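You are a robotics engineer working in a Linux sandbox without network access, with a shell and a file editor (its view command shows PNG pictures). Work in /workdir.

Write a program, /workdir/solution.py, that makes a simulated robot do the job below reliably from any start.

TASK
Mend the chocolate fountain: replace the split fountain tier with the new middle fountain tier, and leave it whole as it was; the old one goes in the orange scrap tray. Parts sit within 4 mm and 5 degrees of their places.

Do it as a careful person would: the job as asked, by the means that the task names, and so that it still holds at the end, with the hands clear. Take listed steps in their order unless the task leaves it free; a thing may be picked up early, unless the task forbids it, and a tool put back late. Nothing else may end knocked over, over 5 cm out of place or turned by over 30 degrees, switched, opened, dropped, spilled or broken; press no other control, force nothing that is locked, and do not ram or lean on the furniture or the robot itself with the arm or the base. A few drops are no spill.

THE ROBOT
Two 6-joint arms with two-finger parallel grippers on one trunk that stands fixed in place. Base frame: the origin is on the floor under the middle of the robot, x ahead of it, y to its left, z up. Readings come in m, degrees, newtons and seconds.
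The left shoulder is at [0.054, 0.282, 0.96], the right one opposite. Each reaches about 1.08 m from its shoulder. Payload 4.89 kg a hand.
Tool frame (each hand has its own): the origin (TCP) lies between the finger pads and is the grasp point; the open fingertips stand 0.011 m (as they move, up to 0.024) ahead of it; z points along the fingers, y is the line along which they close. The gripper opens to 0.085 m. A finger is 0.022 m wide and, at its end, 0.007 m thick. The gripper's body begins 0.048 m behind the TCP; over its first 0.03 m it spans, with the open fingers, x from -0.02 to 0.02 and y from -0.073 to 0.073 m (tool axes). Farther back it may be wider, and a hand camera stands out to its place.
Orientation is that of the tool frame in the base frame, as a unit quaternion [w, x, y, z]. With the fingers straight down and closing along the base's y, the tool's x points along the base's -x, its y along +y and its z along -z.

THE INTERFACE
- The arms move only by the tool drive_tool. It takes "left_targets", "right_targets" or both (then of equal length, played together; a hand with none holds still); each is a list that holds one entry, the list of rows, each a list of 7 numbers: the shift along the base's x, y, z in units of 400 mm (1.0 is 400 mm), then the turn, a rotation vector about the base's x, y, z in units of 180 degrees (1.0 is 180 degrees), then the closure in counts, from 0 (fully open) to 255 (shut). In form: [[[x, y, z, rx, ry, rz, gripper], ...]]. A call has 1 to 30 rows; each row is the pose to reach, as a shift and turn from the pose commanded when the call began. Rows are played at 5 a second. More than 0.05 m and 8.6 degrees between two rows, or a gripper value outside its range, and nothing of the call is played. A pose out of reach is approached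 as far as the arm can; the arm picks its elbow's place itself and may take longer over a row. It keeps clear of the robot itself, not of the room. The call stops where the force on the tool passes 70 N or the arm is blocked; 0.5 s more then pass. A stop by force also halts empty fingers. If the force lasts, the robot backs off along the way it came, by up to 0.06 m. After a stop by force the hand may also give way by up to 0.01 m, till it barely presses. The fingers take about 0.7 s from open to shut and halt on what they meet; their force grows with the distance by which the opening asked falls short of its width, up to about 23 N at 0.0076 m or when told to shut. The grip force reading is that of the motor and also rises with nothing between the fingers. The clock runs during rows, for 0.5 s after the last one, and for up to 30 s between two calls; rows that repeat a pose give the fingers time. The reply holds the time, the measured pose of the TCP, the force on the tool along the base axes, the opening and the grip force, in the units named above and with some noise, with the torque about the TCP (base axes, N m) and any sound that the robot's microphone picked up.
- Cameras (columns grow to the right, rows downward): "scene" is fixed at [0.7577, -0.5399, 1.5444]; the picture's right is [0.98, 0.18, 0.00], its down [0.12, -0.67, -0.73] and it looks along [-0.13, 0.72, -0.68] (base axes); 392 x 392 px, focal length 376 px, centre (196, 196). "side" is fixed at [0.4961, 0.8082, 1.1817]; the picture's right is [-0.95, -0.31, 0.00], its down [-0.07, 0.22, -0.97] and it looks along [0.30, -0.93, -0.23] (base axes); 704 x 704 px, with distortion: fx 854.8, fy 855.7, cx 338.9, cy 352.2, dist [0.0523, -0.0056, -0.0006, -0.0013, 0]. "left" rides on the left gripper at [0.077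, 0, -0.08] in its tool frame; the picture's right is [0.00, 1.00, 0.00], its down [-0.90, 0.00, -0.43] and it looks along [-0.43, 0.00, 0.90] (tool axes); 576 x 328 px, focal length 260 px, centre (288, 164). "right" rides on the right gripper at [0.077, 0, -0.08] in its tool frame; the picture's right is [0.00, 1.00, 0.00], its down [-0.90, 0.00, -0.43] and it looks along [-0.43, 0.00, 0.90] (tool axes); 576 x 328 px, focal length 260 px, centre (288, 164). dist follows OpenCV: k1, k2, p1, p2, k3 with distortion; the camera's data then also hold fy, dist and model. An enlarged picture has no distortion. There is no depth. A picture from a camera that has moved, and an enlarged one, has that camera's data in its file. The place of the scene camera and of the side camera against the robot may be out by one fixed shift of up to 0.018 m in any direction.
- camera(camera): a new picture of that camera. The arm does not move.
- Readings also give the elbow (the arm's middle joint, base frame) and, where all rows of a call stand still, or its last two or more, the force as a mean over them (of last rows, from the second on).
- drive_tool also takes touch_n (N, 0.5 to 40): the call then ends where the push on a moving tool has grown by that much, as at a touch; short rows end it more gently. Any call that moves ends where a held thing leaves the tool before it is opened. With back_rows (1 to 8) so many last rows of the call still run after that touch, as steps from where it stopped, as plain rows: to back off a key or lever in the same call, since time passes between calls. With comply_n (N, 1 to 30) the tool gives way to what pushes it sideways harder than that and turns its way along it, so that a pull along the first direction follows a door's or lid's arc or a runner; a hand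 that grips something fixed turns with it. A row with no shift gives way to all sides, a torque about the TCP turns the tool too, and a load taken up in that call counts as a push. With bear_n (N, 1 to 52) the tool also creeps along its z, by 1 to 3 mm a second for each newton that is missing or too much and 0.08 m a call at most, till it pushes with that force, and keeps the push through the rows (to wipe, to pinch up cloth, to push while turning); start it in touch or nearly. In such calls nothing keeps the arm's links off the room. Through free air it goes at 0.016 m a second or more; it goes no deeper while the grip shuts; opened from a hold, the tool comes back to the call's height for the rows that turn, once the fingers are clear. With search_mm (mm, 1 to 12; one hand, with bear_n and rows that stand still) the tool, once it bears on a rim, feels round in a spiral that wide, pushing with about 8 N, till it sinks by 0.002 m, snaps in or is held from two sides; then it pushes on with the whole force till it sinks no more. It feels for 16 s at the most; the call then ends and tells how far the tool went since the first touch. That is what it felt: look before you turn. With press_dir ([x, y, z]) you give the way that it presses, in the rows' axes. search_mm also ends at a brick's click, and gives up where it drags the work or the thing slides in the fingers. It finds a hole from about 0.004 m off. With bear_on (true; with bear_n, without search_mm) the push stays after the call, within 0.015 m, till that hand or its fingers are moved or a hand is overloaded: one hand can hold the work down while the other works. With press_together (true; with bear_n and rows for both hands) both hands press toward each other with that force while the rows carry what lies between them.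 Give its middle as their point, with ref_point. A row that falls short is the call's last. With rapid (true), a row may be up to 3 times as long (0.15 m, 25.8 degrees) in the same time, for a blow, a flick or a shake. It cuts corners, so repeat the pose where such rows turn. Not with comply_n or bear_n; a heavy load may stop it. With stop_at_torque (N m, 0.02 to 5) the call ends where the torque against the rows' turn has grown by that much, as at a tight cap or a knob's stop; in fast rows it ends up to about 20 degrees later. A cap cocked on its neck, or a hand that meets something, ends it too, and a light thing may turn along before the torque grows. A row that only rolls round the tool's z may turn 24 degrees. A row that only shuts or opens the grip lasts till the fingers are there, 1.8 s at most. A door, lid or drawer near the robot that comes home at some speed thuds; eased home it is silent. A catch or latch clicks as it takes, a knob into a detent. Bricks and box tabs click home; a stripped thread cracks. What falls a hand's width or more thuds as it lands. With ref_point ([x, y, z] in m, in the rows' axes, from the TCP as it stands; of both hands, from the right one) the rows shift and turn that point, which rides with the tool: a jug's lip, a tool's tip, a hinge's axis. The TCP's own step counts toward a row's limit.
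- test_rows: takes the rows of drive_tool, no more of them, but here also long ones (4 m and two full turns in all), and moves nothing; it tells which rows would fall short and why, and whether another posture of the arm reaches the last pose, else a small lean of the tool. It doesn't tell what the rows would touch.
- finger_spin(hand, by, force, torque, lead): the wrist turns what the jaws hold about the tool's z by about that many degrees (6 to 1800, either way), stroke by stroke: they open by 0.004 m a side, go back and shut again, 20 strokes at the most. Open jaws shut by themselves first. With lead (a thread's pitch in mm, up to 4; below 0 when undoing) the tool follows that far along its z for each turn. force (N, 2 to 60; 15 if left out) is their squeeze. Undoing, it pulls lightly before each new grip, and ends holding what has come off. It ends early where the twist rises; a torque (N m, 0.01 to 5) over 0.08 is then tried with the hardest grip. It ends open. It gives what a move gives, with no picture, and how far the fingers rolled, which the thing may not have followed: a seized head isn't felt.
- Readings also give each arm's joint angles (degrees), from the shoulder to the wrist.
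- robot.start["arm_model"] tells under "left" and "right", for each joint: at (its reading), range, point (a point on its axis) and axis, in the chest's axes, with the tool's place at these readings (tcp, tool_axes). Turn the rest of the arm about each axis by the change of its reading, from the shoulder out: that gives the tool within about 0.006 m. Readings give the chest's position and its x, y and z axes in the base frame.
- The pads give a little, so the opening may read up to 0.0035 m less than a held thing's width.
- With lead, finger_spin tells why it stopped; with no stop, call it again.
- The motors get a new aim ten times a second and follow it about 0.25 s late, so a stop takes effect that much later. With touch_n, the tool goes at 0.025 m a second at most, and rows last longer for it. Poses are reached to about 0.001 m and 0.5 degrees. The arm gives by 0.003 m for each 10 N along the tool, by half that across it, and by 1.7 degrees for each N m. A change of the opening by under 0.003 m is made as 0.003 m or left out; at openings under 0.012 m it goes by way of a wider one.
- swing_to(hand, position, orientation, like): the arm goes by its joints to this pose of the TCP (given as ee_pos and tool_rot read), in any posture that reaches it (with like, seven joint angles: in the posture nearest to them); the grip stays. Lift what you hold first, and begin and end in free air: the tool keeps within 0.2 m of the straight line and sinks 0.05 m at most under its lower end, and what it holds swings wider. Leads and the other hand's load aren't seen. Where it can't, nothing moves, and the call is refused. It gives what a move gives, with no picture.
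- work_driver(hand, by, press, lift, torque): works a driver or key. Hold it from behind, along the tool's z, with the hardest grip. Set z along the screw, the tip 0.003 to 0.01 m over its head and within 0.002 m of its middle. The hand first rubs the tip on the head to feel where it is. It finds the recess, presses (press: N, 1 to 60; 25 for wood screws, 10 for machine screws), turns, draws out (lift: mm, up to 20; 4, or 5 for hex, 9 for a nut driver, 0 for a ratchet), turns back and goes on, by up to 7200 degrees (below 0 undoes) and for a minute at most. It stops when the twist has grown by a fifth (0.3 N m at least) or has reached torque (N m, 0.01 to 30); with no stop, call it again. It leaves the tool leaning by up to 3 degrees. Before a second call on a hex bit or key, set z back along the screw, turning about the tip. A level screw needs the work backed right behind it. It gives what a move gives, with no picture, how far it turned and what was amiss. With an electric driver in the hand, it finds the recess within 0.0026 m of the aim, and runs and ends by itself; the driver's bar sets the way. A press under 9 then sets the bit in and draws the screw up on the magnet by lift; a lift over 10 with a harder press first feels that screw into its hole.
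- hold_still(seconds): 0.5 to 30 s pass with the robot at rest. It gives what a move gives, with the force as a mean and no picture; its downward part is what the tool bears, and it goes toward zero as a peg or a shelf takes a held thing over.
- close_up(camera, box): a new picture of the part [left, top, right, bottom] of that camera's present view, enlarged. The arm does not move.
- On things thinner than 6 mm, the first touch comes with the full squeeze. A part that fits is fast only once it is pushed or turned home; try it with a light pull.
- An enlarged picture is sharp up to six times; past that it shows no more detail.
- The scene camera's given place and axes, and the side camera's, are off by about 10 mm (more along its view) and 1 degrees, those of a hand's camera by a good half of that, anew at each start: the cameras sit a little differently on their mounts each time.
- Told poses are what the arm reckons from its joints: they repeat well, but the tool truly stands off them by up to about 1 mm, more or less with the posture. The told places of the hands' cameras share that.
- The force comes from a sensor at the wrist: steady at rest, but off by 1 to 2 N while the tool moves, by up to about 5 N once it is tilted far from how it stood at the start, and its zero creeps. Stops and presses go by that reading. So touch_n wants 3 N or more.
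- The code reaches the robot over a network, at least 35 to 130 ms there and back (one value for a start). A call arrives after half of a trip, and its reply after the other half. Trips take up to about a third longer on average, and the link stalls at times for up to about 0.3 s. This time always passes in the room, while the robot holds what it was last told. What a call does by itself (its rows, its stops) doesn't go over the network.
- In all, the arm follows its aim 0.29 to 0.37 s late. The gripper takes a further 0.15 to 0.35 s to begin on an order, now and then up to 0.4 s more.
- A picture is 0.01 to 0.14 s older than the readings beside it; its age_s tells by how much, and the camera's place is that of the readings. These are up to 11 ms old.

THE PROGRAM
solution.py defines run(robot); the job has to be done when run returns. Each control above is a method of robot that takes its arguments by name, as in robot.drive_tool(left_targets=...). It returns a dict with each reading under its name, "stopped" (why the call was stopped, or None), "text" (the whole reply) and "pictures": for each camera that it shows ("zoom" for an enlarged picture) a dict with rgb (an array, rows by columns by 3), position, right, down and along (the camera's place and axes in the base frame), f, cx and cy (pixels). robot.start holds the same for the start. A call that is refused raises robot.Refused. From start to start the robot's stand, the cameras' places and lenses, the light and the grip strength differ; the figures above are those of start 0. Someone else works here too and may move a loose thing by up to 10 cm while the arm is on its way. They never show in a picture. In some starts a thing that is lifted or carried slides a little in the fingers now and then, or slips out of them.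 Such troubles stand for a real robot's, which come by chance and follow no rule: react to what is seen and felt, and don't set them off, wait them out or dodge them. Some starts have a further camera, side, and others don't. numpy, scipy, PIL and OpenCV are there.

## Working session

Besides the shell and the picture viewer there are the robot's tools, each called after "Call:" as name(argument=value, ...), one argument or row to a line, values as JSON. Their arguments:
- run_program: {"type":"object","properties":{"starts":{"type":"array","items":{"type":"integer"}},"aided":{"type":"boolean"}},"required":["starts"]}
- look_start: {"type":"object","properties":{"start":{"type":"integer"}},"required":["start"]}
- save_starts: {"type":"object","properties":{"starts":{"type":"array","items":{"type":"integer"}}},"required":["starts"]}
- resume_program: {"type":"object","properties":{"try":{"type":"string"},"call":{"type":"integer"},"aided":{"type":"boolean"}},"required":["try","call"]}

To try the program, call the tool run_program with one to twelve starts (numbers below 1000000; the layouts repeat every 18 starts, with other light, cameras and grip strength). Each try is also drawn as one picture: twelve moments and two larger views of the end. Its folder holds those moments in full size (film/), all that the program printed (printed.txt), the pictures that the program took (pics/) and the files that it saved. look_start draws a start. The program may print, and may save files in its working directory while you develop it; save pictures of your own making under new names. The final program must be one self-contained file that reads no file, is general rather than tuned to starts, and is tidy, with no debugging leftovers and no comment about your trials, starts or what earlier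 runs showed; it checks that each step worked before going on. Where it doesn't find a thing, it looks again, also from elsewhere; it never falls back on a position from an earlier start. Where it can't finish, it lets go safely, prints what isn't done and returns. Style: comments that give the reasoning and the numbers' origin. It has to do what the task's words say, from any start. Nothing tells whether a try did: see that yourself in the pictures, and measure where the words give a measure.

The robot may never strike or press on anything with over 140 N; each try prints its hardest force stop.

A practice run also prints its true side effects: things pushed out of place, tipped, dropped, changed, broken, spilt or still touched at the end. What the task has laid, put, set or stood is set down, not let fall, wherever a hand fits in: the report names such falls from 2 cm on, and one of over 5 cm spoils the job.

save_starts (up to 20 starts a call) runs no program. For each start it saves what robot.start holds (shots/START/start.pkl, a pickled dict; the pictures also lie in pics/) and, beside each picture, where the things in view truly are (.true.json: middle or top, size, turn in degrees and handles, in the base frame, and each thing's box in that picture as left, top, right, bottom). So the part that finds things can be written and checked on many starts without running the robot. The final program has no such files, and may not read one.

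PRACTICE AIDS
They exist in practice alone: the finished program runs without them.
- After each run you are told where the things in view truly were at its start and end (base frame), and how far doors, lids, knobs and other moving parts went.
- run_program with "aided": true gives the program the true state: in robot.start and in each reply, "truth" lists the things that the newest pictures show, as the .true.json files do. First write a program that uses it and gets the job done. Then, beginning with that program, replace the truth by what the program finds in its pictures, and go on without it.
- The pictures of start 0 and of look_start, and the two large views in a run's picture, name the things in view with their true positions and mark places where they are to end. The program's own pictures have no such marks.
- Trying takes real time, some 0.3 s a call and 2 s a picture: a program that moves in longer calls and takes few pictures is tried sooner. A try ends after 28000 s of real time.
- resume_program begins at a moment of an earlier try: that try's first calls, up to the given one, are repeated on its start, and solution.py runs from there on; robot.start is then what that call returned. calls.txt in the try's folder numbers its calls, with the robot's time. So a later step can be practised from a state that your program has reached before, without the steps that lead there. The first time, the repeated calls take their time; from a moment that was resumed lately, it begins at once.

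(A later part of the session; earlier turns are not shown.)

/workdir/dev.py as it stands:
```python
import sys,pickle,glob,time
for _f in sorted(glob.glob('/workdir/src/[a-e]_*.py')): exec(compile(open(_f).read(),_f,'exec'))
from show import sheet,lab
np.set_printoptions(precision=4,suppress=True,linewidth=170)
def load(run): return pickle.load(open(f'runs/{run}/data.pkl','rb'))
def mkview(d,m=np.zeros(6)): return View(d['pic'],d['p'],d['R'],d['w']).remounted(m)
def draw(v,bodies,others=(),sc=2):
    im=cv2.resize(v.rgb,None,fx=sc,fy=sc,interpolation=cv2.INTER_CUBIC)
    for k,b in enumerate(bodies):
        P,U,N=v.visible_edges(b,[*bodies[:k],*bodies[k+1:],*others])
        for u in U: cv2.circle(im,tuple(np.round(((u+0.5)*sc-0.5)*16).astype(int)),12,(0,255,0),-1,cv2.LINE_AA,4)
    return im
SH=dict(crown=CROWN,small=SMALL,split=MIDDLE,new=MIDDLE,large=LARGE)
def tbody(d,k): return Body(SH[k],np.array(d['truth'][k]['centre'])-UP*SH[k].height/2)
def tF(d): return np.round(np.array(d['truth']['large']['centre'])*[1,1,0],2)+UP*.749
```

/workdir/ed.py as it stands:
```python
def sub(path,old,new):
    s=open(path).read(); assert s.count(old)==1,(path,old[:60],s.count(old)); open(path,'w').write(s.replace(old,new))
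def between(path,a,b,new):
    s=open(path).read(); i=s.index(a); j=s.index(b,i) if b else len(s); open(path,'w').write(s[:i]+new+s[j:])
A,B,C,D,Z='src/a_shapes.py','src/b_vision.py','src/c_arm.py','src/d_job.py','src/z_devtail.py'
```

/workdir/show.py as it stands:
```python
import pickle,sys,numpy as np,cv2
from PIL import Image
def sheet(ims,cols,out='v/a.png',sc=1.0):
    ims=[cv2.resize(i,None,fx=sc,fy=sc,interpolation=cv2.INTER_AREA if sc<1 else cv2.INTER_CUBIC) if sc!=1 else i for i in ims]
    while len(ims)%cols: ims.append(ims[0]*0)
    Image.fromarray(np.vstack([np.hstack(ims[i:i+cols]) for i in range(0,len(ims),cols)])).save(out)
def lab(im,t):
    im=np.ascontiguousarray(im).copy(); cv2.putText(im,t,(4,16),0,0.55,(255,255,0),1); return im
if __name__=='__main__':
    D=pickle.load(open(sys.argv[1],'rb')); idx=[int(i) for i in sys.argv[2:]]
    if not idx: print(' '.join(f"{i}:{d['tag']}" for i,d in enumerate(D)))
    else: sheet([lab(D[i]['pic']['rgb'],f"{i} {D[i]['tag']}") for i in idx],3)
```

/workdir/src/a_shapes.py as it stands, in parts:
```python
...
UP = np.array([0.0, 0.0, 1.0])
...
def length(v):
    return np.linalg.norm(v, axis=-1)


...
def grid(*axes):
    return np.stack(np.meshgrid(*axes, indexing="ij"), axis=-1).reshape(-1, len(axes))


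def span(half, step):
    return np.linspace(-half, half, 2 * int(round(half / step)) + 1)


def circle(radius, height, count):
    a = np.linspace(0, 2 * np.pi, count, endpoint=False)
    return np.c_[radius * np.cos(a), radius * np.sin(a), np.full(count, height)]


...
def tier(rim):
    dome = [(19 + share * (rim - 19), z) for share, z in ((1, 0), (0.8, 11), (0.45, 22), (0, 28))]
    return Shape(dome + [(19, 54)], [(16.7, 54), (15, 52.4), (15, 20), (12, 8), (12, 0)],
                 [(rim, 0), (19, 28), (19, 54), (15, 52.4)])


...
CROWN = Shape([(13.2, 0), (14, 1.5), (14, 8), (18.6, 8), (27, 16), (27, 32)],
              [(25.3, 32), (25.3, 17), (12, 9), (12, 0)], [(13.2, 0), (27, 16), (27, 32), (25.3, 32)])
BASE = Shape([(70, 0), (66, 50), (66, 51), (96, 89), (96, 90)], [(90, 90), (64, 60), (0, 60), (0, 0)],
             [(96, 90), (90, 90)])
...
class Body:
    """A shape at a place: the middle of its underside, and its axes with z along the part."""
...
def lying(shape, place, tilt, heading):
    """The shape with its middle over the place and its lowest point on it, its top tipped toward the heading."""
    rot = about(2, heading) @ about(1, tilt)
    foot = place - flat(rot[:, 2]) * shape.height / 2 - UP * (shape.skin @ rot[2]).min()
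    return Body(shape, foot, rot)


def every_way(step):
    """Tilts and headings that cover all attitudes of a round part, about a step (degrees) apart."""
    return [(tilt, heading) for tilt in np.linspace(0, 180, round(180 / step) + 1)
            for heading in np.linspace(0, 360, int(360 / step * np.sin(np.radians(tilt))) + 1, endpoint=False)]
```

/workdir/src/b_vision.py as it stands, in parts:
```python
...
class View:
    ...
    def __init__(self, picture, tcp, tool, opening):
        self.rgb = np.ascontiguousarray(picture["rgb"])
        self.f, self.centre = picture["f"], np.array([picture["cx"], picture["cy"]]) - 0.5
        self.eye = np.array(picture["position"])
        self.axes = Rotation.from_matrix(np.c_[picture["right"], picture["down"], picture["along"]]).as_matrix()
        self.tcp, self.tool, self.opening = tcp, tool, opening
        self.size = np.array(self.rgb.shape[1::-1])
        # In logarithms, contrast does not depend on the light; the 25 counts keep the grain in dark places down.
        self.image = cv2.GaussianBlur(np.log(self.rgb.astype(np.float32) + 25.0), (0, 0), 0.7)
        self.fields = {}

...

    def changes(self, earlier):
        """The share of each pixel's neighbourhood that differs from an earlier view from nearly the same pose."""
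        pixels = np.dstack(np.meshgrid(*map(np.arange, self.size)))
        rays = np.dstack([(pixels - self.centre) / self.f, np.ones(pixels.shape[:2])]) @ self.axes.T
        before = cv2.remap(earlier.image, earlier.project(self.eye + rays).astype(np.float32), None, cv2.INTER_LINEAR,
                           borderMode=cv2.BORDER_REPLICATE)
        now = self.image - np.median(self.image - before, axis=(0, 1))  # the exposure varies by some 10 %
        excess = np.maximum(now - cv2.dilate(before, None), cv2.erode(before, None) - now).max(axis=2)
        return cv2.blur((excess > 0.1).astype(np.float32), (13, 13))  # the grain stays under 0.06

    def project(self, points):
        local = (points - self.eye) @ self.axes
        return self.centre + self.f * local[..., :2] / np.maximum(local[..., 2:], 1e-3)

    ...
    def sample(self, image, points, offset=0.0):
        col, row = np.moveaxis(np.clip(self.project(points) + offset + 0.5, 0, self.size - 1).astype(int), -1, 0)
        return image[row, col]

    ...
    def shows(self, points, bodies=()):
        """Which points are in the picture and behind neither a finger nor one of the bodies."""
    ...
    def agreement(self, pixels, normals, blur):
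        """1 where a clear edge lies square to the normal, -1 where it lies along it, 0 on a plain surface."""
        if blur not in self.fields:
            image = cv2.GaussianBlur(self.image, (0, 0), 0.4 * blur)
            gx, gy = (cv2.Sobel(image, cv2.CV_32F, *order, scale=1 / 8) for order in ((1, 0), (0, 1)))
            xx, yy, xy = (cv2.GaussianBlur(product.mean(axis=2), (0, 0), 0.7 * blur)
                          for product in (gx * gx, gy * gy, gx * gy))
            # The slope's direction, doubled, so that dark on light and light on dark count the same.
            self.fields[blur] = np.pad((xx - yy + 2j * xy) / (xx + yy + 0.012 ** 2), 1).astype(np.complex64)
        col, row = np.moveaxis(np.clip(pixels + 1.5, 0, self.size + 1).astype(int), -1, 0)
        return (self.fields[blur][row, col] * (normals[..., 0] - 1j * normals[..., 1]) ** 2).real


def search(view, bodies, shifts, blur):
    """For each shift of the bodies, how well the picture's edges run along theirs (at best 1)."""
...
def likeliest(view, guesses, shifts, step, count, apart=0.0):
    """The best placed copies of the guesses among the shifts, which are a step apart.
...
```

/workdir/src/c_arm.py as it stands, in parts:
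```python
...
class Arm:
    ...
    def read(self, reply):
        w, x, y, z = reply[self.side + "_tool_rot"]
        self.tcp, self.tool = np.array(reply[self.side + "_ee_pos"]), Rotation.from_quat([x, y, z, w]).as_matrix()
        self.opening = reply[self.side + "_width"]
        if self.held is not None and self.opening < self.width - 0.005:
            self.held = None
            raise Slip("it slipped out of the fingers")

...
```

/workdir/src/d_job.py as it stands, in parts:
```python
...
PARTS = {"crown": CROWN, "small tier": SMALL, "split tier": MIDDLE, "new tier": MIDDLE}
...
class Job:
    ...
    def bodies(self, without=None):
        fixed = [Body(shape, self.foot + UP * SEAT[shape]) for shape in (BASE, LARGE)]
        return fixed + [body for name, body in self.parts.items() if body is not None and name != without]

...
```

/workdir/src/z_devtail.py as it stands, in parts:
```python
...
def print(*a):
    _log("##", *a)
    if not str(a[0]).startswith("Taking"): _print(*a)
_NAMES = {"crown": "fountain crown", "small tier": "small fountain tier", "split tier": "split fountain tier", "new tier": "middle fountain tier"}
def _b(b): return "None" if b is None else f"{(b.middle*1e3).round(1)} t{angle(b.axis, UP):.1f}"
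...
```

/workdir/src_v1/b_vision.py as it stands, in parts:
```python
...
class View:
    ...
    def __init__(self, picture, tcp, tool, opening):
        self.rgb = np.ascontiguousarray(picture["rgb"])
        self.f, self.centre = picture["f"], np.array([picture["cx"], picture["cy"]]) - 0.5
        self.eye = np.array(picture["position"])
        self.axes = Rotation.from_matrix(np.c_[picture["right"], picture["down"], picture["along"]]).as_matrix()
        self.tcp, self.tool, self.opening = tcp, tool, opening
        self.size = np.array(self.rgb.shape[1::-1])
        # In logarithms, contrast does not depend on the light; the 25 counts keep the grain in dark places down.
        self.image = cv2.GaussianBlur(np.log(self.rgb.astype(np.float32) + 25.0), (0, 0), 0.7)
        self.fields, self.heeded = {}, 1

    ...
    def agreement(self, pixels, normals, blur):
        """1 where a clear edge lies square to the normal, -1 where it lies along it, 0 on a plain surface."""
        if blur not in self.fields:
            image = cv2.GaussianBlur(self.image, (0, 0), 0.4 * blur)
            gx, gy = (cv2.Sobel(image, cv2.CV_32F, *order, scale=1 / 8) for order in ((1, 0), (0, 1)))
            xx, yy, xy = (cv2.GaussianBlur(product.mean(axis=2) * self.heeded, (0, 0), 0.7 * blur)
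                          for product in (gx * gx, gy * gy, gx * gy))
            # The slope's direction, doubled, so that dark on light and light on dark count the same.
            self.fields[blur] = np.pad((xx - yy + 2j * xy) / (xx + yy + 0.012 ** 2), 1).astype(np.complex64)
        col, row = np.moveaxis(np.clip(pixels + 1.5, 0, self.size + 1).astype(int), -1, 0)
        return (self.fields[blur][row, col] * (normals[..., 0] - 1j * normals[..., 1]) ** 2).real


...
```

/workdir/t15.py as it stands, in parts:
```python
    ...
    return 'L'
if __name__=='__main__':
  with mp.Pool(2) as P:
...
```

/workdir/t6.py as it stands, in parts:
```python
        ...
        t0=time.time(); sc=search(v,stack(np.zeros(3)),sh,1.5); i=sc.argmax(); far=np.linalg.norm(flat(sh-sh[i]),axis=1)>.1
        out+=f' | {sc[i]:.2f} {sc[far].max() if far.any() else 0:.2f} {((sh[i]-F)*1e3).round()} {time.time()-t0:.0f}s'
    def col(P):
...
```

```bash
cd /workdir && cat > story.py <<'E'
import sys,glob,re,numpy as np
for f in sorted(sum([glob.glob(f'runs/{a}*/log.txt') if '_' not in a else [f'runs/{a}/log.txt'] for a in sys.argv[1:]],[]),key=lambda f:int(re.findall(r'start(\d+)',f)[0])):
    L=open(f).read().split('\n'); out=[]; seen=set(); last=''
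    for l in L:
        odd=('Setback' in l and 'purpose' not in l) or 'Stopping' in l or 'Error' in l or ('stop:' in l and 'changed by as' not in l and 'None' not in l) or 'DROP' in l or 'nudge' in l
        if 'Taking' in l: last=l.split('the ')[1]
        if 'DROP' in l or 'slipped' in l: l+=' '+last
        m=re.search(r'\[([^\[\]]*)\] t([\d.]+) TRUE \[([^\]]*)\] t(\d+)',l)
        if m:
            a=np.array(m[1].split(),float); b=np.array(m[3].split(),float); bad=np.linalg.norm(a-b)>5 or abs(float(m[2])-float(m[4]))>4
            if 'recognise' in l:
                if ' True ' in l: odd|=bad or (float(m[4])>3 and m[3] not in seen); seen.add(m[3])
                else: odd|=not bad
            else: odd|=bad or float(re.search(r' m(0\.\d+)',l)[1])<.5
        if ' plan ' in l: odd|=not('open 0.085' in l and ('slant 45' in l or 'slant 30' in l))
        if 'right_auger' in l: odd|=not re.search(r' t[01] ',l)
        m=re.search(r'feel (\w+) short \[([^\]]*)\]',l)
        if m: z=float(m[2].split()[2]); odd|=z>5.5
        if odd:
            s=re.sub(r' +',' ',l).replace('recognise ','').replace('Setback: ','').replace('measure_load','load'); s=re.sub(r' [\d.]+s$','',s); s=re.sub(r'stop: stopped in row \d+ \(left hand\): the held thing left the tool; the comma?n?','left',s)
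            s=re.sub(r'(\d{3})\.\d?',r'\1',s)
            if not out or s[5:]!=out[-1][5:]: out.append(s[:150])
    print(f.split('/')[1]); print(''.join('  '+l+'\n' for l in out[:26]),end='')
E
python3 story.py 012
```

```text
012_start26
   64.3 left [] [0.8387 0.1718 1.0718] [1.5, 0.8, 0.7] 0.0264
   64.3 ## it slipped out of the fingers. small tier.
   151 ## DROP at [0.7518 0.0201 0.895 ] new tier.
   159 #48 split tier True m0.79 [788 180 914] t94.8 TRUE [ 876 -164 780] t0
   159 plan split tier -> [ 876 -162 783] t123 open 0.085 slant 90 at [0.8051 0.1871 0.9205] z [-0.17 -0.76 -0.62] x [ 0.99 -0.15 -0.08]
   176 #50 split tier True m0.51 [775 190 947] t163 TRUE [ 876 -164 780] t0
   176 plan split tier -> [ 876 -162 783] t123 open 0.085 slant 105 at [0.7705 0.1914 0.9244] z [ 0.99 -0.13 0.02] x [ 0.03 0.02 -1. ]
   187 ## the split tier is not where it was.
   243 left [] [0.7522 0.0323 1.0043] [1.9, 0.6, 0.5] 0.0276
   243 ## it slipped out of the fingers. new tier.
   347 ## DROP at [0.7435 0.2712 1.0243] crown.
   354 #99 crown True m0.86 [722 257 769] t51.0 TRUE [722 256 769] t51
   354 #102 split tier True m0.74 [ 861 -141 802] t82.0 TRUE [ 876 -164 780] t0
   354 plan split tier -> [ 878 -162 783] t123 open 0.085 slant 105 at [ 0.8697 -0.1594 0.8159] z [ 0.52 -0.07 -0.85] x [ 0.5 -0.78 0.37]
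   377 #105 split tier True m0.51 [ 881 -159 779 ] t133 TRUE [ 876 -164 780] t0
   377 ## there is no room to take the split tier.
   386 #117 split tier True m0.76 [ 863 -143 798 ] t81.3 TRUE [ 876 -164 780] t0
   440 ## DROP at [0.7213 0.2542 0.9346] crown.
012_start27
   46.3 ## DROP at [0.7198 0.3454 0.8224] crown.
   91.7 ## DROP at [0.8598 0.0448 0.9005] split tier.
   99.1 #39 split tier True m0.73 [867 44.6 791] t17.6 TRUE [865 42. 791] t17
   158 #46 new tier True m0.73 [729 59.9 775] t0.1 TRUE [732 97. 776] t0
   174 ## DROP at [0.8397 0.2218 1.0724] new tier.
   181 #56 split tier True m0.72 [ 880 -109 781] t0.3 TRUE [ 878 -114 780] t0
   181 #60 new tier True m0.75 [689 101 779] t122 TRUE [687 99. 779] t122
   215 plan new tier -> [726 560 780 ] t123 open 0.085 slant 105 at [0.7025 0.1107 0.7827] z [-0.25 -0.16 -0.95] x [-0.76 -0.58 0.3 ]
   218 #62 new tier True m0.71 [687 100 778] t121 TRUE [687 100 779] t122
   238 #65 new tier True m0.81 [724 562 778] t122 TRUE [724 562 779] t122
   238 plan new tier -> [841 220 914] t0.0 open 0.085 slant 75 at [0.7174 0.5424 0.779 ] z [ 0.26 0.69 -0.68] x [0.21 0.64 0.74]
   259 feel True short [ 0.2 0. 101]
   266 feel True short [ -0.6 0. 101]
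   273 feel True short [ -0.1 -0.4 101]
   279 ## something is in the way of the new tier.
   293 #76 new tier True m0.74 [729 560 779 ] t122 TRUE [728 559 779] t122
   297 #81 split tier True m0.71 [ 880 -109 781] t0.5 TRUE [ 878 -114 780] t0
   331 plan new tier -> [841 220 914] t0.0 open 0.085 slant 75 at [0.7193 0.5424 0.7783] z [ 0.35 0.64 -0.68] x [0.28 0.62 0.73]
   337 #86 new tier True m0.70 [729 560 779 ] t122 TRUE [729 559 779] t122
   357 feel True short [ 0.6 0.3 101]
   403 #97 crown True m0.70 [773 332 767] t10.4 TRUE [738 325 765] t0
012_start28
   66.1 ## DROP at [0.7587 0.3553 0.8412] small tier.
   156 left [] [0.7581 0.356 0.8615] [-0.5, 0.5, 0.0] 0.0252
   156 ## it slipped out of the fingers. small tier.
   164 #47 split tier True m0.77 [ 872 -200 789] t0.4 TRUE [ 878 -214 780] t0
   232 ## DROP at [0.792 0.2726 1.0032] small tier.
012_start29
   106 ## DROP at [0.8381 0.1698 1.0725] new tier.
   152 ## DROP at [0.8378 0.17 1.073 ] new tier.
   159 #54 crown True m0.72 [852 -89. 781] t123 TRUE [725 303 765] t0
   159 #58 new tier True m0.53 [ 835 -111 800] t167 TRUE [699 260 793] t20
   204 ## there is no room to take the new tier.
   209 #68 crown True m0.71 [881 -91.8 777] t123 TRUE [725 303 765] t0
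   209 #73 new tier True m0.76 [830 187 820 ] t168 TRUE [699 260 793] t20
   209 ## there is no room to take the new tier.
   235 #81 crown True m0.74 [849 -89.1 781] t123 TRUE [725 303 765] t0
   235 ## there is no room to take the new tier.
   252 #92 crown True m0.76 [ 932 -166 771] t43.2 TRUE [725 303 765] t0
   252 ## there is no room to take the new tier.
   268 #100 crown True m0.70 [830 -90.2 780] t123 TRUE [725 303 765] t0
   268 ## there is no room to take the new tier.
   284 #112 crown True m0.76 [ 926 -163 776] t43.2 TRUE [725 303 765] t0
   284 ## there is no room to take the new tier.
   284 ## Stopping: too many steps have failed.
012_start30
   67.0 ## DROP at [0.8381 0.2213 1.0717] small tier.
   113 ## DROP at [0.852 0.0977 1.0689] split tier.
   121 #44 split tier True m0.77 [815 -9.8 791] t18.0 TRUE [815 -11. 791] t18
   225 ## DROP at [0.8252 0.2571 1.0687] small tier.
   304 feel True short [ 0.7 -0. 9.7]
012_start31
   64.7 ## DROP at [0.7966 0.2377 1.068 ] small tier.
   71.4 #31 small tier True m0.68 [1067 306 764] t110 TRUE [1069 307 767] t111
   91.1 ## DROP at [0.838 0.1191 1.0714] split tier.
   120 ## DROP at [ 0.8724 -0.2132 0.8455] split tier.
   128 #62 small tier True m0.75 [ 873 -162 797] t37.5 TRUE [1069 307 767] t111
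   128 #65 split tier True m0.84 [ 879 -195 791] t71.3 TRUE [ 882 -200 792] t13
   179 left [] [ 0.7235 -0.0799 0.8607] [0.4, 0.0, -0.5] 0.0282
   179 ## it slipped out of the fingers. new tier.
   254 plan small tier -> [839 119 958] t0.0 open 0.085 slant 60 at [1.0391 0.3213 0.7648] z [ 0.67 -0.38 -0.64] x [ 0.56 -0.31 0.77]
   279 feel True short [ 0.1 0.1 54.5]
   286 feel True short [-0.5 0.4 54.3]
   293 feel True short [ 0. 0.2 54.7]
   299 ## something is in the way of the small tier.
   314 #107 split tier True m0.52 [ 860 -176 797] t90.4 TRUE [ 882 -200 792] t13
   314 ## there is no room to take the split tier.
   393 left [] [0.7182 0.2446 0.8415] [-0.1, -0.4, 0.0] 0.0413
   393 ## it slipped out of the fingers. crown.
012_start32
   48.0 ## DROP at [0.74 0.2726 0.9285] crown.
   140 ## DROP at [0.8381 0.1707 1.0708] new tier.
   147 #45 new tier True m0.71 [828 188 823] t169 TRUE [850 49. 779] t122
   147 ## there is no room to take the new tier.
   193 ## Stopping: too many steps have failed.
012_start33
   69.8 ## DROP at [0.7437 0.4598 0.8409] small tier.
   94.5 ## DROP at [0.8507 0.0961 1.069 ] split tier.
   101 #42 split tier True m0.78 [784 223 915 ] t95.3 TRUE [1157 -20. 770] t122
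   101 plan split tier -> [ 873 -115 783 ] t123 open 0.085 slant 75 at [0.8034 0.2329 0.9176] z [-0.36 -0.87 -0.33] x [ 0.93 -0.32 -0.18]
   118 ## Stopping: row 1 steps farther than a row can; nothing moved.
```

```bash
cd /workdir && cat >> dev.py <<'E'
import re
def logF(run):
    l=[l for l in open(f'runs/{run}/log.txt') if 'measure_fountain' in l][-1]
    return np.array(re.findall(r'array\(\[([^\]]*)\]',l)[1].split(','),float)
def fitsq(im,n=380):
    s=n/max(im.shape[:2]); im=cv2.resize(im,None,fx=s,fy=s,interpolation=cv2.INTER_AREA); o=np.zeros((n,n,3),np.uint8); o[:im.shape[0],:im.shape[1]]=im[:n,:n]; return o
E
python3 - <<'E'
from dev import *
ims=[]
for run,idx in (('012_start26',(48,102,117)),('012_start29',(54,58,73,92)),('012_start31',(62,65,107)),('012_start32',(45,)),('012_start33',(42,)),('012_start27',(46,97)),('012_start28',(47,)),('012_start26',(105,))):
    D=load(run)
    for i in idx: ims.append(lab(fitsq(D[i]['pic']['rgb'],300),f'{run[9:]} #{i}'))
sheet(ims,4)
E
grep -n -A22 ' 238.[0-9] plan' runs/012_start27/log.txt | cut -c1-190 | sed 's/  */ /g'
```

```text
95: 238.3 plan new tier -> [841.5 220.8 914.3] t0.0 open 0.085 slant 75 at [0.7174 0.5424 0.779 ] z [ 0.26 0.69 -0.68] x [0.21 0.64 0.74] 0.5s
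96- 240.6 recognise #66 new tier True m0.71 [724.8 562.6 778.6] t122.1 TRUE [724. 562. 779.] t122 0.0s
97- 244.6 feel False short [-0.1 -0.4 -0.3] 0.0s
98- 244.6 recognise #67 new tier True m0.68 [724.3 562.9 779.2] t122.4 TRUE [724. 562. 779.] t122 0.0s
99- 255.4 measure_load #68 m0.80 held [-9.4 0.1 10.9] slant 74.8 [ 843.7 220.7 1047. ] t0.6 TRUE [ 842. 221. 1046.] t0 0.1s
100- 259.1 stop: stopped in row 9 (left hand): the force on the tool changed by as much [] [0.8288 0.2224 1.0306] [2.6, -1.2, 0.8] 0.0377
101- 259.1 feel True short [ 0.2 0. 101.5] 0.0s
102- 259.1 measure_load #69 m0.77 held [-9.5 0.2 10.7] slant 74.7 [ 841.5 221. 1013. ] t0.1 TRUE [ 840. 221. 1012.] t0 0.1s
103- 260.3 measure_load #70 m0.76 held [-9.3 0.2 10.5] slant 74.7 [ 841.6 221.1 1021. ] t0.1 TRUE [ 840. 221. 1020.] t0 0.1s
104- 265.0 feel False short [-0.4 -0.3 -0.2] 0.0s
105- 266.3 stop: stopped in row 4 (left hand): the force on the tool changed by as much [] [0.8284 0.2223 1.0304] [2.0, -1.3, 0.7] 0.0377
106- 266.3 feel True short [ -0.6 0. 101.3] 0.0s
107- 266.3 measure_load #71 m0.76 held [-9.5 0.3 10.5] slant 74.7 [ 841.1 220.9 1012.9] t0.5 TRUE [ 840. 220. 1012.] t0 0.1s
108- 267.6 measure_load #72 m0.73 held [-9.7 0.1 10.4] slant 74.4 [ 841.2 220.5 1020.6] t0.8 TRUE [ 840. 220. 1020.] t0 0.1s
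109- 272.3 feel False short [ 0.2 -0.2 -0.1] 0.0s
110- 273.6 stop: stopped in row 4 (left hand): the force on the tool changed by as much [] [0.8289 0.2219 1.0304] [1.8, -1.1, 1.5] 0.0377
111- 273.6 feel True short [ -0.1 -0.4 101.6] 0.0s
112- 273.6 measure_load #73 m0.75 held [-9.5 0.2 10.1] slant 74.4 [ 841.2 220.5 1012.9] t0.3 TRUE [ 840. 220. 1012.] t0 0.1s
113- 274.8 measure_load #74 m0.75 held [-9.6 0.1 10.4] slant 74.6 [ 841.3 220.4 1020.6] t0.2 TRUE [ 840. 220. 1020.] t0 0.1s
114- 279.5 feel False short [0. 0.2 0.8] 0.0s
115- 279.5 ## Setback: something is in the way of the new tier.
116- 286.8 measure_load #75 m0.71 held [-7.5 0.6 10.2] slant 74.9 [727.7 561.4 822.1] t123.1 TRUE [727. 560. 822.] t123 0.1s
117- 290.7 stop: stopped in row 10 (left hand): the force on the tool changed by as muc [] [0.7165 0.5413 0.7785] [1.8, -1.3, 0.0] 0.0377
```

View /workdir/v/a.png

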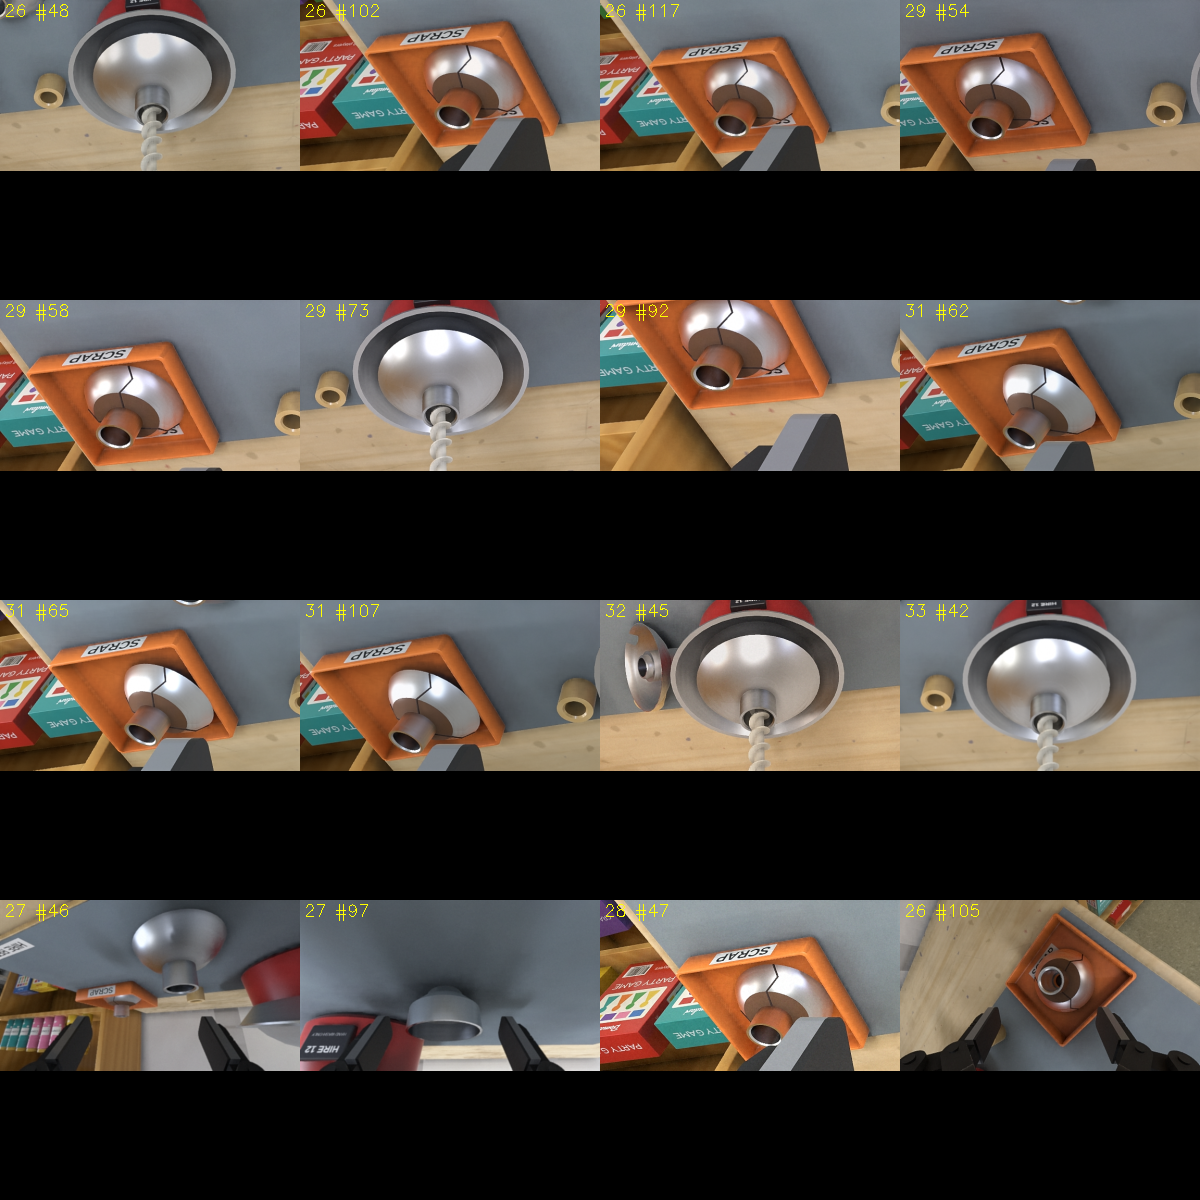

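```bash
cd /workdir && python3 - <<'E'
from dev import *
D=load('012_start27')
for i in list(range(66,76))+list(range(86,93)):
    t=D[i]['truth']; print(i,[(k.split()[0]+k.split()[1][:3],t[k]['centre'],t[k]['tilt'],t[k]['yaw']) for k in ('fountain auger','middle fountain tier','large fountain tier')])
print(logF('012_start27'))
ims=[D[69]['pic']['rgb'],D[73]['pic']['rgb']]
D2=load('012_start32'); ims+=[cv2.resize(D2[45]['pic']['rgb'],(576,328))]
for i in (46,47,48,49):
    print(D2[i]['tag'],D2[i]['pic']['rgb'].shape)
ims+=[cv2.resize(D2[46]['pic']['rgb'],(576,328))]
sheet(ims,2)
E
sed -n '/ 357\.. feel/,+8p' runs/012_start27/log.txt | cut -c1-150
```

```text
66 [('fountainaug', [0.842, 0.222, 0.911], 0, -93.0), ('middlefou', [0.724, 0.562, 0.779], 122, -137.0), ('largefou', [0.841, 0.221, 0.868], 0, -90.0)]
67 [('fountainaug', [0.842, 0.222, 0.911], 0, -93.0), ('middlefou', [0.724, 0.562, 0.779], 122, -137.0), ('largefou', [0.841, 0.221, 0.868], 0, -90.0)]
68 [('fountainaug', [0.842, 0.222, 0.911], 0, -93.0), ('middlefou', [0.842, 0.221, 1.046], 0, -173.0), ('largefou', [0.841, 0.221, 0.868], 0, -90.0)]
69 [('fountainaug', [0.842, 0.222, 0.911], 0, -93.0), ('middlefou', [0.84, 0.221, 1.012], 0, -173.0), ('largefou', [0.841, 0.221, 0.868], 0, -90.0)]
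70 [('fountainaug', [0.842, 0.222, 0.911], 0, -93.0), ('middlefou', [0.84, 0.221, 1.02], 0, -173.0), ('largefou', [0.841, 0.221, 0.868], 0, -90.0)]
71 [('fountainaug', [0.842, 0.222, 0.911], 0, -93.0), ('middlefou', [0.84, 0.22, 1.012], 0, -173.0), ('largefou', [0.841, 0.221, 0.868], 0, -90.0)]
72 [('fountainaug', [0.842, 0.222, 0.911], 0, -93.0), ('middlefou', [0.84, 0.22, 1.02], 0, -173.0), ('largefou', [0.841, 0.221, 0.868], 0, -90.0)]
73 [('fountainaug', [0.842, 0.222, 0.911], 0, -93.0), ('middlefou', [0.84, 0.22, 1.012], 0, -173.0), ('largefou', [0.841, 0.221, 0.868], 0, -90.0)]
74 [('fountainaug', [0.842, 0.222, 0.911], 0, -93.0), ('middlefou', [0.84, 0.22, 1.02], 0, -173.0), ('largefou', [0.841, 0.221, 0.868], 0, -90.0)]
75 [('fountainaug', [0.842, 0.222, 0.911], 0, -93.0), ('middlefou', [0.727, 0.56, 0.822], 123, -148.0), ('largefou', [0.841, 0.221, 0.868], 0, -90.0)]
86 [('fountainaug', [0.842, 0.222, 0.911], 0, -93.0), ('middlefou', [0.729, 0.559, 0.779], 122, -143.0), ('largefou', [0.841, 0.221, 0.868], 0, -90.0)]
87 [('fountainaug', [0.842, 0.222, 0.911], 0, -93.0), ('middlefou', [0.729, 0.559, 0.779], 122, -143.0), ('largefou', [0.841, 0.221, 0.868], 0, -90.0)]
88 [('fountainaug', [0.842, 0.222, 0.911], 0, -93.0), ('middlefou', [0.841, 0.22, 1.047], 0, -175.0), ('largefou', [0.841, 0.221, 0.868], 0, -90.0)]
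89 [('fountainaug', [0.842, 0.222, 0.911], 0, -93.0), ('middlefou', [0.84, 0.221, 1.012], 0, -175.0), ('largefou', [0.841, 0.221, 0.868], 0, -90.0)]
90 [('fountainaug', [0.842, 0.222, 0.911], 0, -93.0), ('middlefou', [0.839, 0.221, 1.02], 0, -175.0), ('largefou', [0.841, 0.221, 0.868], 0, -90.0)]
91 [('fountainaug', [0.841, 0.221, 0.911], 0, -93.0), ('middlefou', [0.84, 0.221, 0.914], 0, -179.0), ('largefou', [0.84, 0.221, 0.868], 0, -90.0)]
92 [('fountainaug', [0.841, 0.221, 0.911], 0, -93.0), ('middlefou', [0.84, 0.221, 0.914], 0, -179.0), ('largefou', [0.84, 0.221, 0.868], 0, -90.0)]
[0.8415 0.2208 0.7493]
zoom (328, 576, 3)
left (328, 576, 3)
zoom (328, 576, 3)
zoom (328, 576, 3)
 357.3 feel True short [  0.6   0.3 101.1] 0.0s
 357.3 measure_load #89 m0.77 held [-10.1   0.3  10.1] slant 74.8 [ 842.1  221.1 1012.9] t0.2 TRUE [ 840.  221. 1012.] t0 0.1s
 358.5 measure_load #90 m0.76 held [-10.3  -0.1   9.9] slant 74.8 [ 841.1  220.7 1020.9] t0.2 TRUE [ 839.  221. 1020.] t0 0.1s
 363.2 feel False short [ 0.  -0.5  0. ] 0.0s
 369.3   stop: stopped in row 3 (left hand): the force on the tool changed by as much [] [0.8294 0.2228 0.9323] [2.7, -1.6, 0.8] 0.0372
 369.3 feel True short [0.  0.4 4.3] 0.0s
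 372.3 recognise #91 new tier True m0.77 [842.1 221.5 914.7] t0.3 TRUE [840. 221. 914.] t0 0.0s
 372.3 ## Taking the small tier.
 372.3 plan small tier -> [841.5 220.8 960.3] t0.0 open 0.085 slant 45 at [0.7642 0.4413 0.8021] z [ 0.69  0.19 -0.7 ] x [-0.68 -0.18 -0.71] 0.6s
```

View /workdir/v/a.png

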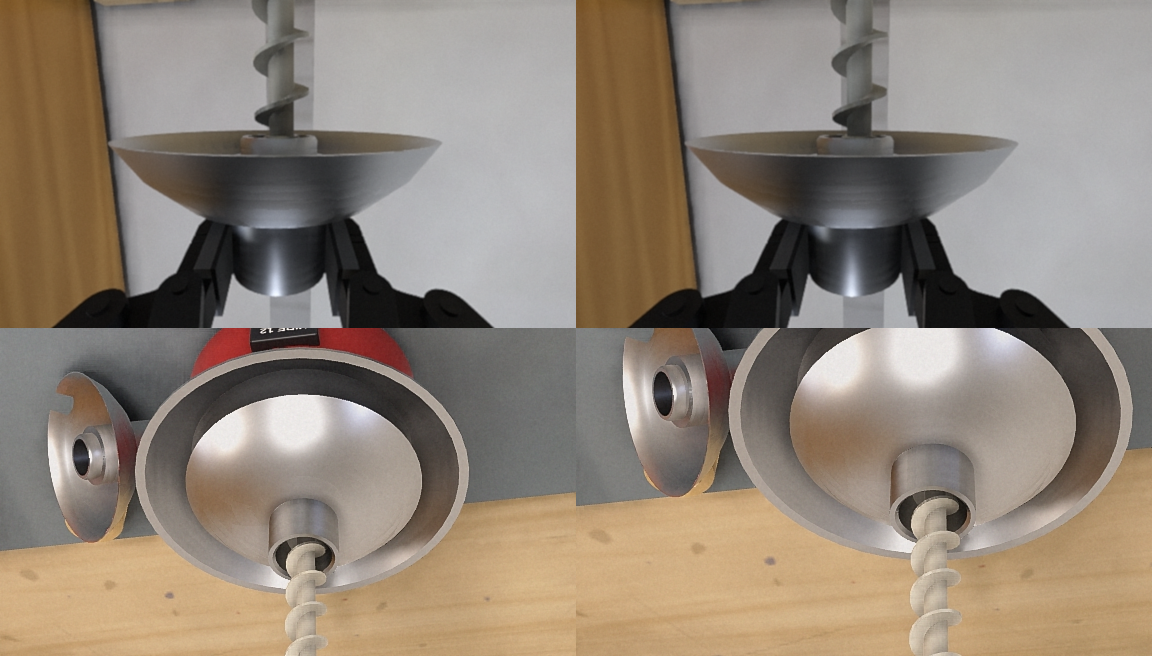

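```bash
cd /workdir && python3 - <<'E'
from ed import *
sub(A,'[(rim, 0), (19, 28), (19, 54), (15, 52.4)])','[(rim, 0), (19, 28), (19, 54), (15, 52.4), (12, 0), (14, 0)])')
sub(A,'[(13.2, 0), (27, 16), (27, 32), (25.3, 32)])','[(13.2, 0), (27, 16), (27, 32), (25.3, 32), (12, 9)])')
between(B,'    def changes','    def project','''    def since(self, earlier, bodies):
        """This view for a search of what is new: not in an earlier one from nearly the same pose, nor of the bodies."""
        pixels = np.dstack(np.meshgrid(*map(np.arange, self.size)))
        rays = np.dstack([(pixels - self.centre) / self.f, np.ones(pixels.shape[:2])]) @ self.axes.T
        before = cv2.remap(earlier.image, earlier.project(self.eye + rays).astype(np.float32), None, cv2.INTER_LINEAR,
                           borderMode=cv2.BORDER_REPLICATE)
        now = self.image - np.median(self.image - before, axis=(0, 1))  # the exposure varies by some 10 %
        excess = np.maximum(now - cv2.dilate(before, None), cv2.erode(before, None) - now).max(axis=2)
        changed = cv2.blur((excess > 0.1).astype(np.float32), (7, 7)) > 0.25  # the grain stays under 0.06
        view = copy.copy(self)
        view.fields, view.heeded = {}, changed.astype(np.uint8)
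        for body in bodies:
            cv2.fillConvexPoly(view.heeded, cv2.convexHull(self.project(body.skin).astype(np.int32)), 0)
        return view

''')
sub(B,'self.fields = {}','self.fields, self.heeded = {}, 1')
sub(B,'product.mean(axis=2), (0, 0)','product.mean(axis=2) * self.heeded, (0, 0)')
E
cat > t16.py <<'E'
from dev import *
N={"crown":"fountain crown","small tier":"small fountain tier","split tier":"split fountain tier","new tier":"middle fountain tier"}
def cases(pat):
    for f in sorted(glob.glob(f'runs/{pat}*/log.txt')):
        run=f.split('/')[1]; D=None; seen=set()
        for l in open(f):
            m=re.search(r'(?:look_for_fallen|guess_fallen) #(\d+) \(#(\d+)\) (\w+(?: tier)?)',l)
            if m:
                D=D or load(run); i,e,n=int(m[1]),int(m[2]),m[3]; T=D[min(i+3,len(D)-1)]['truth']
                key=(n,tuple(T[N[n]]['centre']),e)
                if key in seen: continue
                seen.add(key); yield run,logF(run),D,i,e,n,T
if __name__=='__main__':
  for run,F,D,i,e,n,T in cases('012'):
    v,ref=mkview(D[i],D[i]['m']),mkview(D[e],D[e]['m']); C=np.array(T[N[n]]['centre'])
    known=[Body(PARTS[k],np.array(T[N[k]]['centre'])-UP*PARTS[k].height/2) for k in N if k!=n and T[N[k]]['tilt']<15]
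    out=f"{run[9:]} #{i} {n} t{T[N[n]]['tilt']} {((C-F)*100).round()} vis{v.shows(C+circle(.03,0,12),[Body(BASE,F)]).mean():.1f}"
    P=F+grid(span(.36,.004),span(.6,.004),[0.]); P[length(P-F)<BASE.radius]+=.08*UP; P=P[v.shows(P+.025*UP)]
    w=v.since(ref,known); Q=P[w.sample(cv2.blur(w.heeded*1.,(13,13)),P+.025*UP)>.6]
    t0=time.time()
    for b in likeliest(w,[lying(PARTS[n],np.zeros(3),*a) for a in every_way(20)],Q,.004,3,apart=.05):
        out+=f" {'*' if length(b.middle-C)<.03 else ''}{search(w,[b],np.zeros((1,3)),1.2)[0]:.2f}"
    print(out,len(Q),f'{time.time()-t0:.0f}s')
E
python3 t16.py
```

```text
26 #40 split tier t0 [  4. -34.   3.] vis0.3 0.52 *0.48 0.42 3098 2s
26 #92 crown t51 [-12.   8.   2.] vis1.0 *0.85 0.48 0.28 945 1s
27 #32 split tier t17 [  2. -18.   4.] vis1.0 *0.63 0.42 0.38 3273 2s
27 #52 new tier t122 [-15. -12.   3.] vis1.0 *0.59 0.43 0.42 3626 3s
27 #77 new tier t122 [-11.  34.   3.] vis1.0 *0.54 0.46 0.42 3874 3s
28 #42 split tier t0 [  4. -34.   3.] vis0.0 0.55 0.50 0.44 1807 2s
28 #59 split tier t0 [  4. -33.   3.] vis0.0 0.58 0.44 0.41 1800 2s
29 #45 crown t0 [-12.  13.   2.] vis1.0 0.40 0.59 0.51 4136 3s
29 #45 new tier t20 [-14.   9.   4.] vis1.0 *0.57 0.43 0.43 3924 3s
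30 #36 split tier t18 [ -3. -23.   4.] vis1.0 *0.68 0.43 0.43 3291 2s
31 #24 small tier t111 [23. 19.  2.] vis0.7 0.55 0.49 *0.46 1224 1s
31 #51 split tier t13 [  4. -32.   4.] vis0.2 0.57 0.46 0.43 3369 3s
32 #36 new tier t122 [  1. -12.   3.] vis0.7 0.48 0.44 *0.45 3608 2s
33 #33 split tier t122 [ 32. -24.   2.] vis1.0 0.51 0.49 0.42 3382 2s
```

```bash
cd /workdir && sed -i 's/w=v.since(ref,known);/w=v.since(ref,known+fountain(F)[1:]);/' t16.py && python3 - <<'E'
s=open('/workdir/t16.py').read()
s=s.replace("if __name__=='__main__':\n","if __name__=='__main__':\n  ims=[]\n").replace("    print(out,len(Q)","    im=(v.rgb*(0.45+0.55*w.heeded[...,None])).astype(np.uint8)\n    for k,b in enumerate(B): cv2.putText(im,str(k),tuple(v.project(b.middle).astype(int)+[-5,5]),0,.6,(0,255,0),2)\n    ims.append(lab(im,run[9:]))\n    print(out,len(Q)").replace("    for b in likeliest(w,[lying(PARTS[n],np.zeros(3),*a) for a in every_way(20)],Q,.004,3,apart=.05):","    B=likeliest(w,[lying(PARTS[n],np.zeros(3),*a) for a in every_way(20)],Q,.004,3,apart=.05)\n    for b in B:")+"  sheet(ims[:1]+ims[5:6]+ims[7:8]+ims[10:],3,sc=.9)\n"
open('/workdir/t16.py','w').write(s)
E
python3 t16.py
```

```text
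26 #40 split tier t0 [  4. -34.   3.] vis0.3 0.52 *0.48 0.41 725 1s
26 #92 crown t51 [-12.   8.   2.] vis1.0 *0.85 0.48 0.04 865 1s
27 #32 split tier t17 [  2. -18.   4.] vis1.0 *0.63 0.17 0.28 947 1s
27 #52 new tier t122 [-15. -12.   3.] vis1.0 *0.59 0.43 0.34 1311 2s
27 #77 new tier t122 [-11.  34.   3.] vis1.0 *0.54 0.38 0.33 1548 1s
28 #42 split tier t0 [  4. -34.   3.] vis0.0 0.50 0.44 0.21 1053 1s
28 #59 split tier t0 [  4. -33.   3.] vis0.0 0.44 0.41 0.09 1041 1s
29 #45 crown t0 [-12.  13.   2.] vis1.0 0.59 0.53 0.53 1802 2s
29 #45 new tier t20 [-14.   9.   4.] vis1.0 *0.57 0.39 0.39 1590 1s
30 #36 split tier t18 [ -3. -23.   4.] vis1.0 *0.68 0.32 0.32 1030 1s
31 #24 small tier t111 [23. 19.  2.] vis0.7 *0.46 0.44 0.28 612 0s
31 #51 split tier t13 [  4. -32.   4.] vis0.2 0.46 0.42 0.42 969 1s
32 #36 new tier t122 [  1. -12.   3.] vis0.7 0.48 *0.45 0.39 1317 1s
33 #33 split tier t122 [ 32. -24.   2.] vis1.0 0.51 0.49 0.41 1104 1s
```

View /workdir/v/a.png

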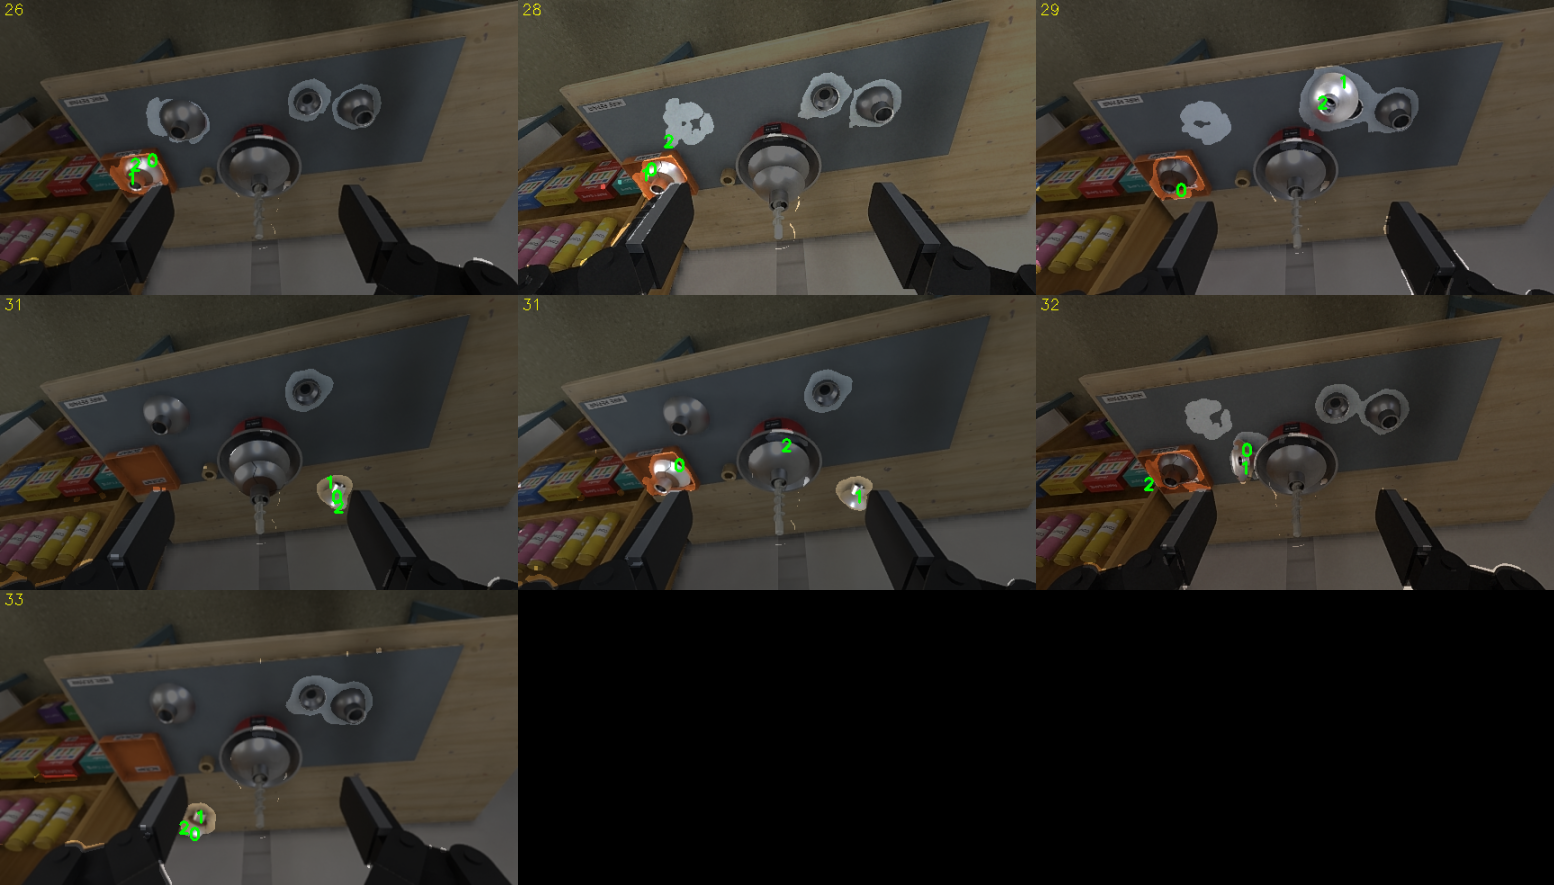

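```bash
cd /workdir && tail -8 runs/012_start33/calls.txt | cut -c1-260; tail -8 runs/012_start33/log.txt | cut -c1-200; python3 - <<'E'
from dev import *
D=load('012_start33'); a,b=D[33]['pic'],D[34]['pic']
for p in (a,b): print({k:np.round(v,3) for k,v in p.items() if k in('along','f','cx','cy','position')})
E
```

```text
77 106.3 s close_up
78 106.9 s close_up
79 110.4 s close_up
80 111.8 s close_up
81 113.0 s close_up
82 118.4 s drive_tool
83 119.6 s drive_tool
84 120.5 s drive_tool
 101.9 recognise #40 new tier True m0.61 [724.5  20.  774.3] t0.2 TRUE [725.  20. 776.] t0 0.0s
 101.9 look_for_standing #33 new tier 1.7s
 101.9 recognise #42 split tier True m0.78 [784.2 223.6 915. ] t95.3 TRUE [1157.  -20.  770.] t122 0.0s
 101.9 look_for_fallen #33 (#11) split tier 5.4s
 101.9 ## Taking the split tier.
 101.9 plan split tier -> [ 873.1 -115.9  783. ] t123.0 open 0.085 slant 75 at [0.8034 0.2329 0.9176] z [-0.36 -0.87 -0.33] x [ 0.93 -0.32 -0.18] 0.5s
 118.4 ## Stopping: row 1 steps farther than a row can; nothing moved.
 120.5 ## Not done: the new tier is not on its seat; the small tier is not on its seat; the crown is not on its seat; the split tier is not in the tray.
{'position': array([0.478, 0.25 , 1.226]), 'along': array([ 0.6  , -0.046, -0.799]), 'f': np.float64(259.7), 'cx': np.float64(288.0), 'cy': np.float64(164.0)}
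{'position': array([0.477, 0.25 , 1.226]), 'along': array([ 0.599, -0.047, -0.799]), 'f': np.float64(887.4), 'cx': np.float64(739.0), 'cy': np.float64(102.5)}
```

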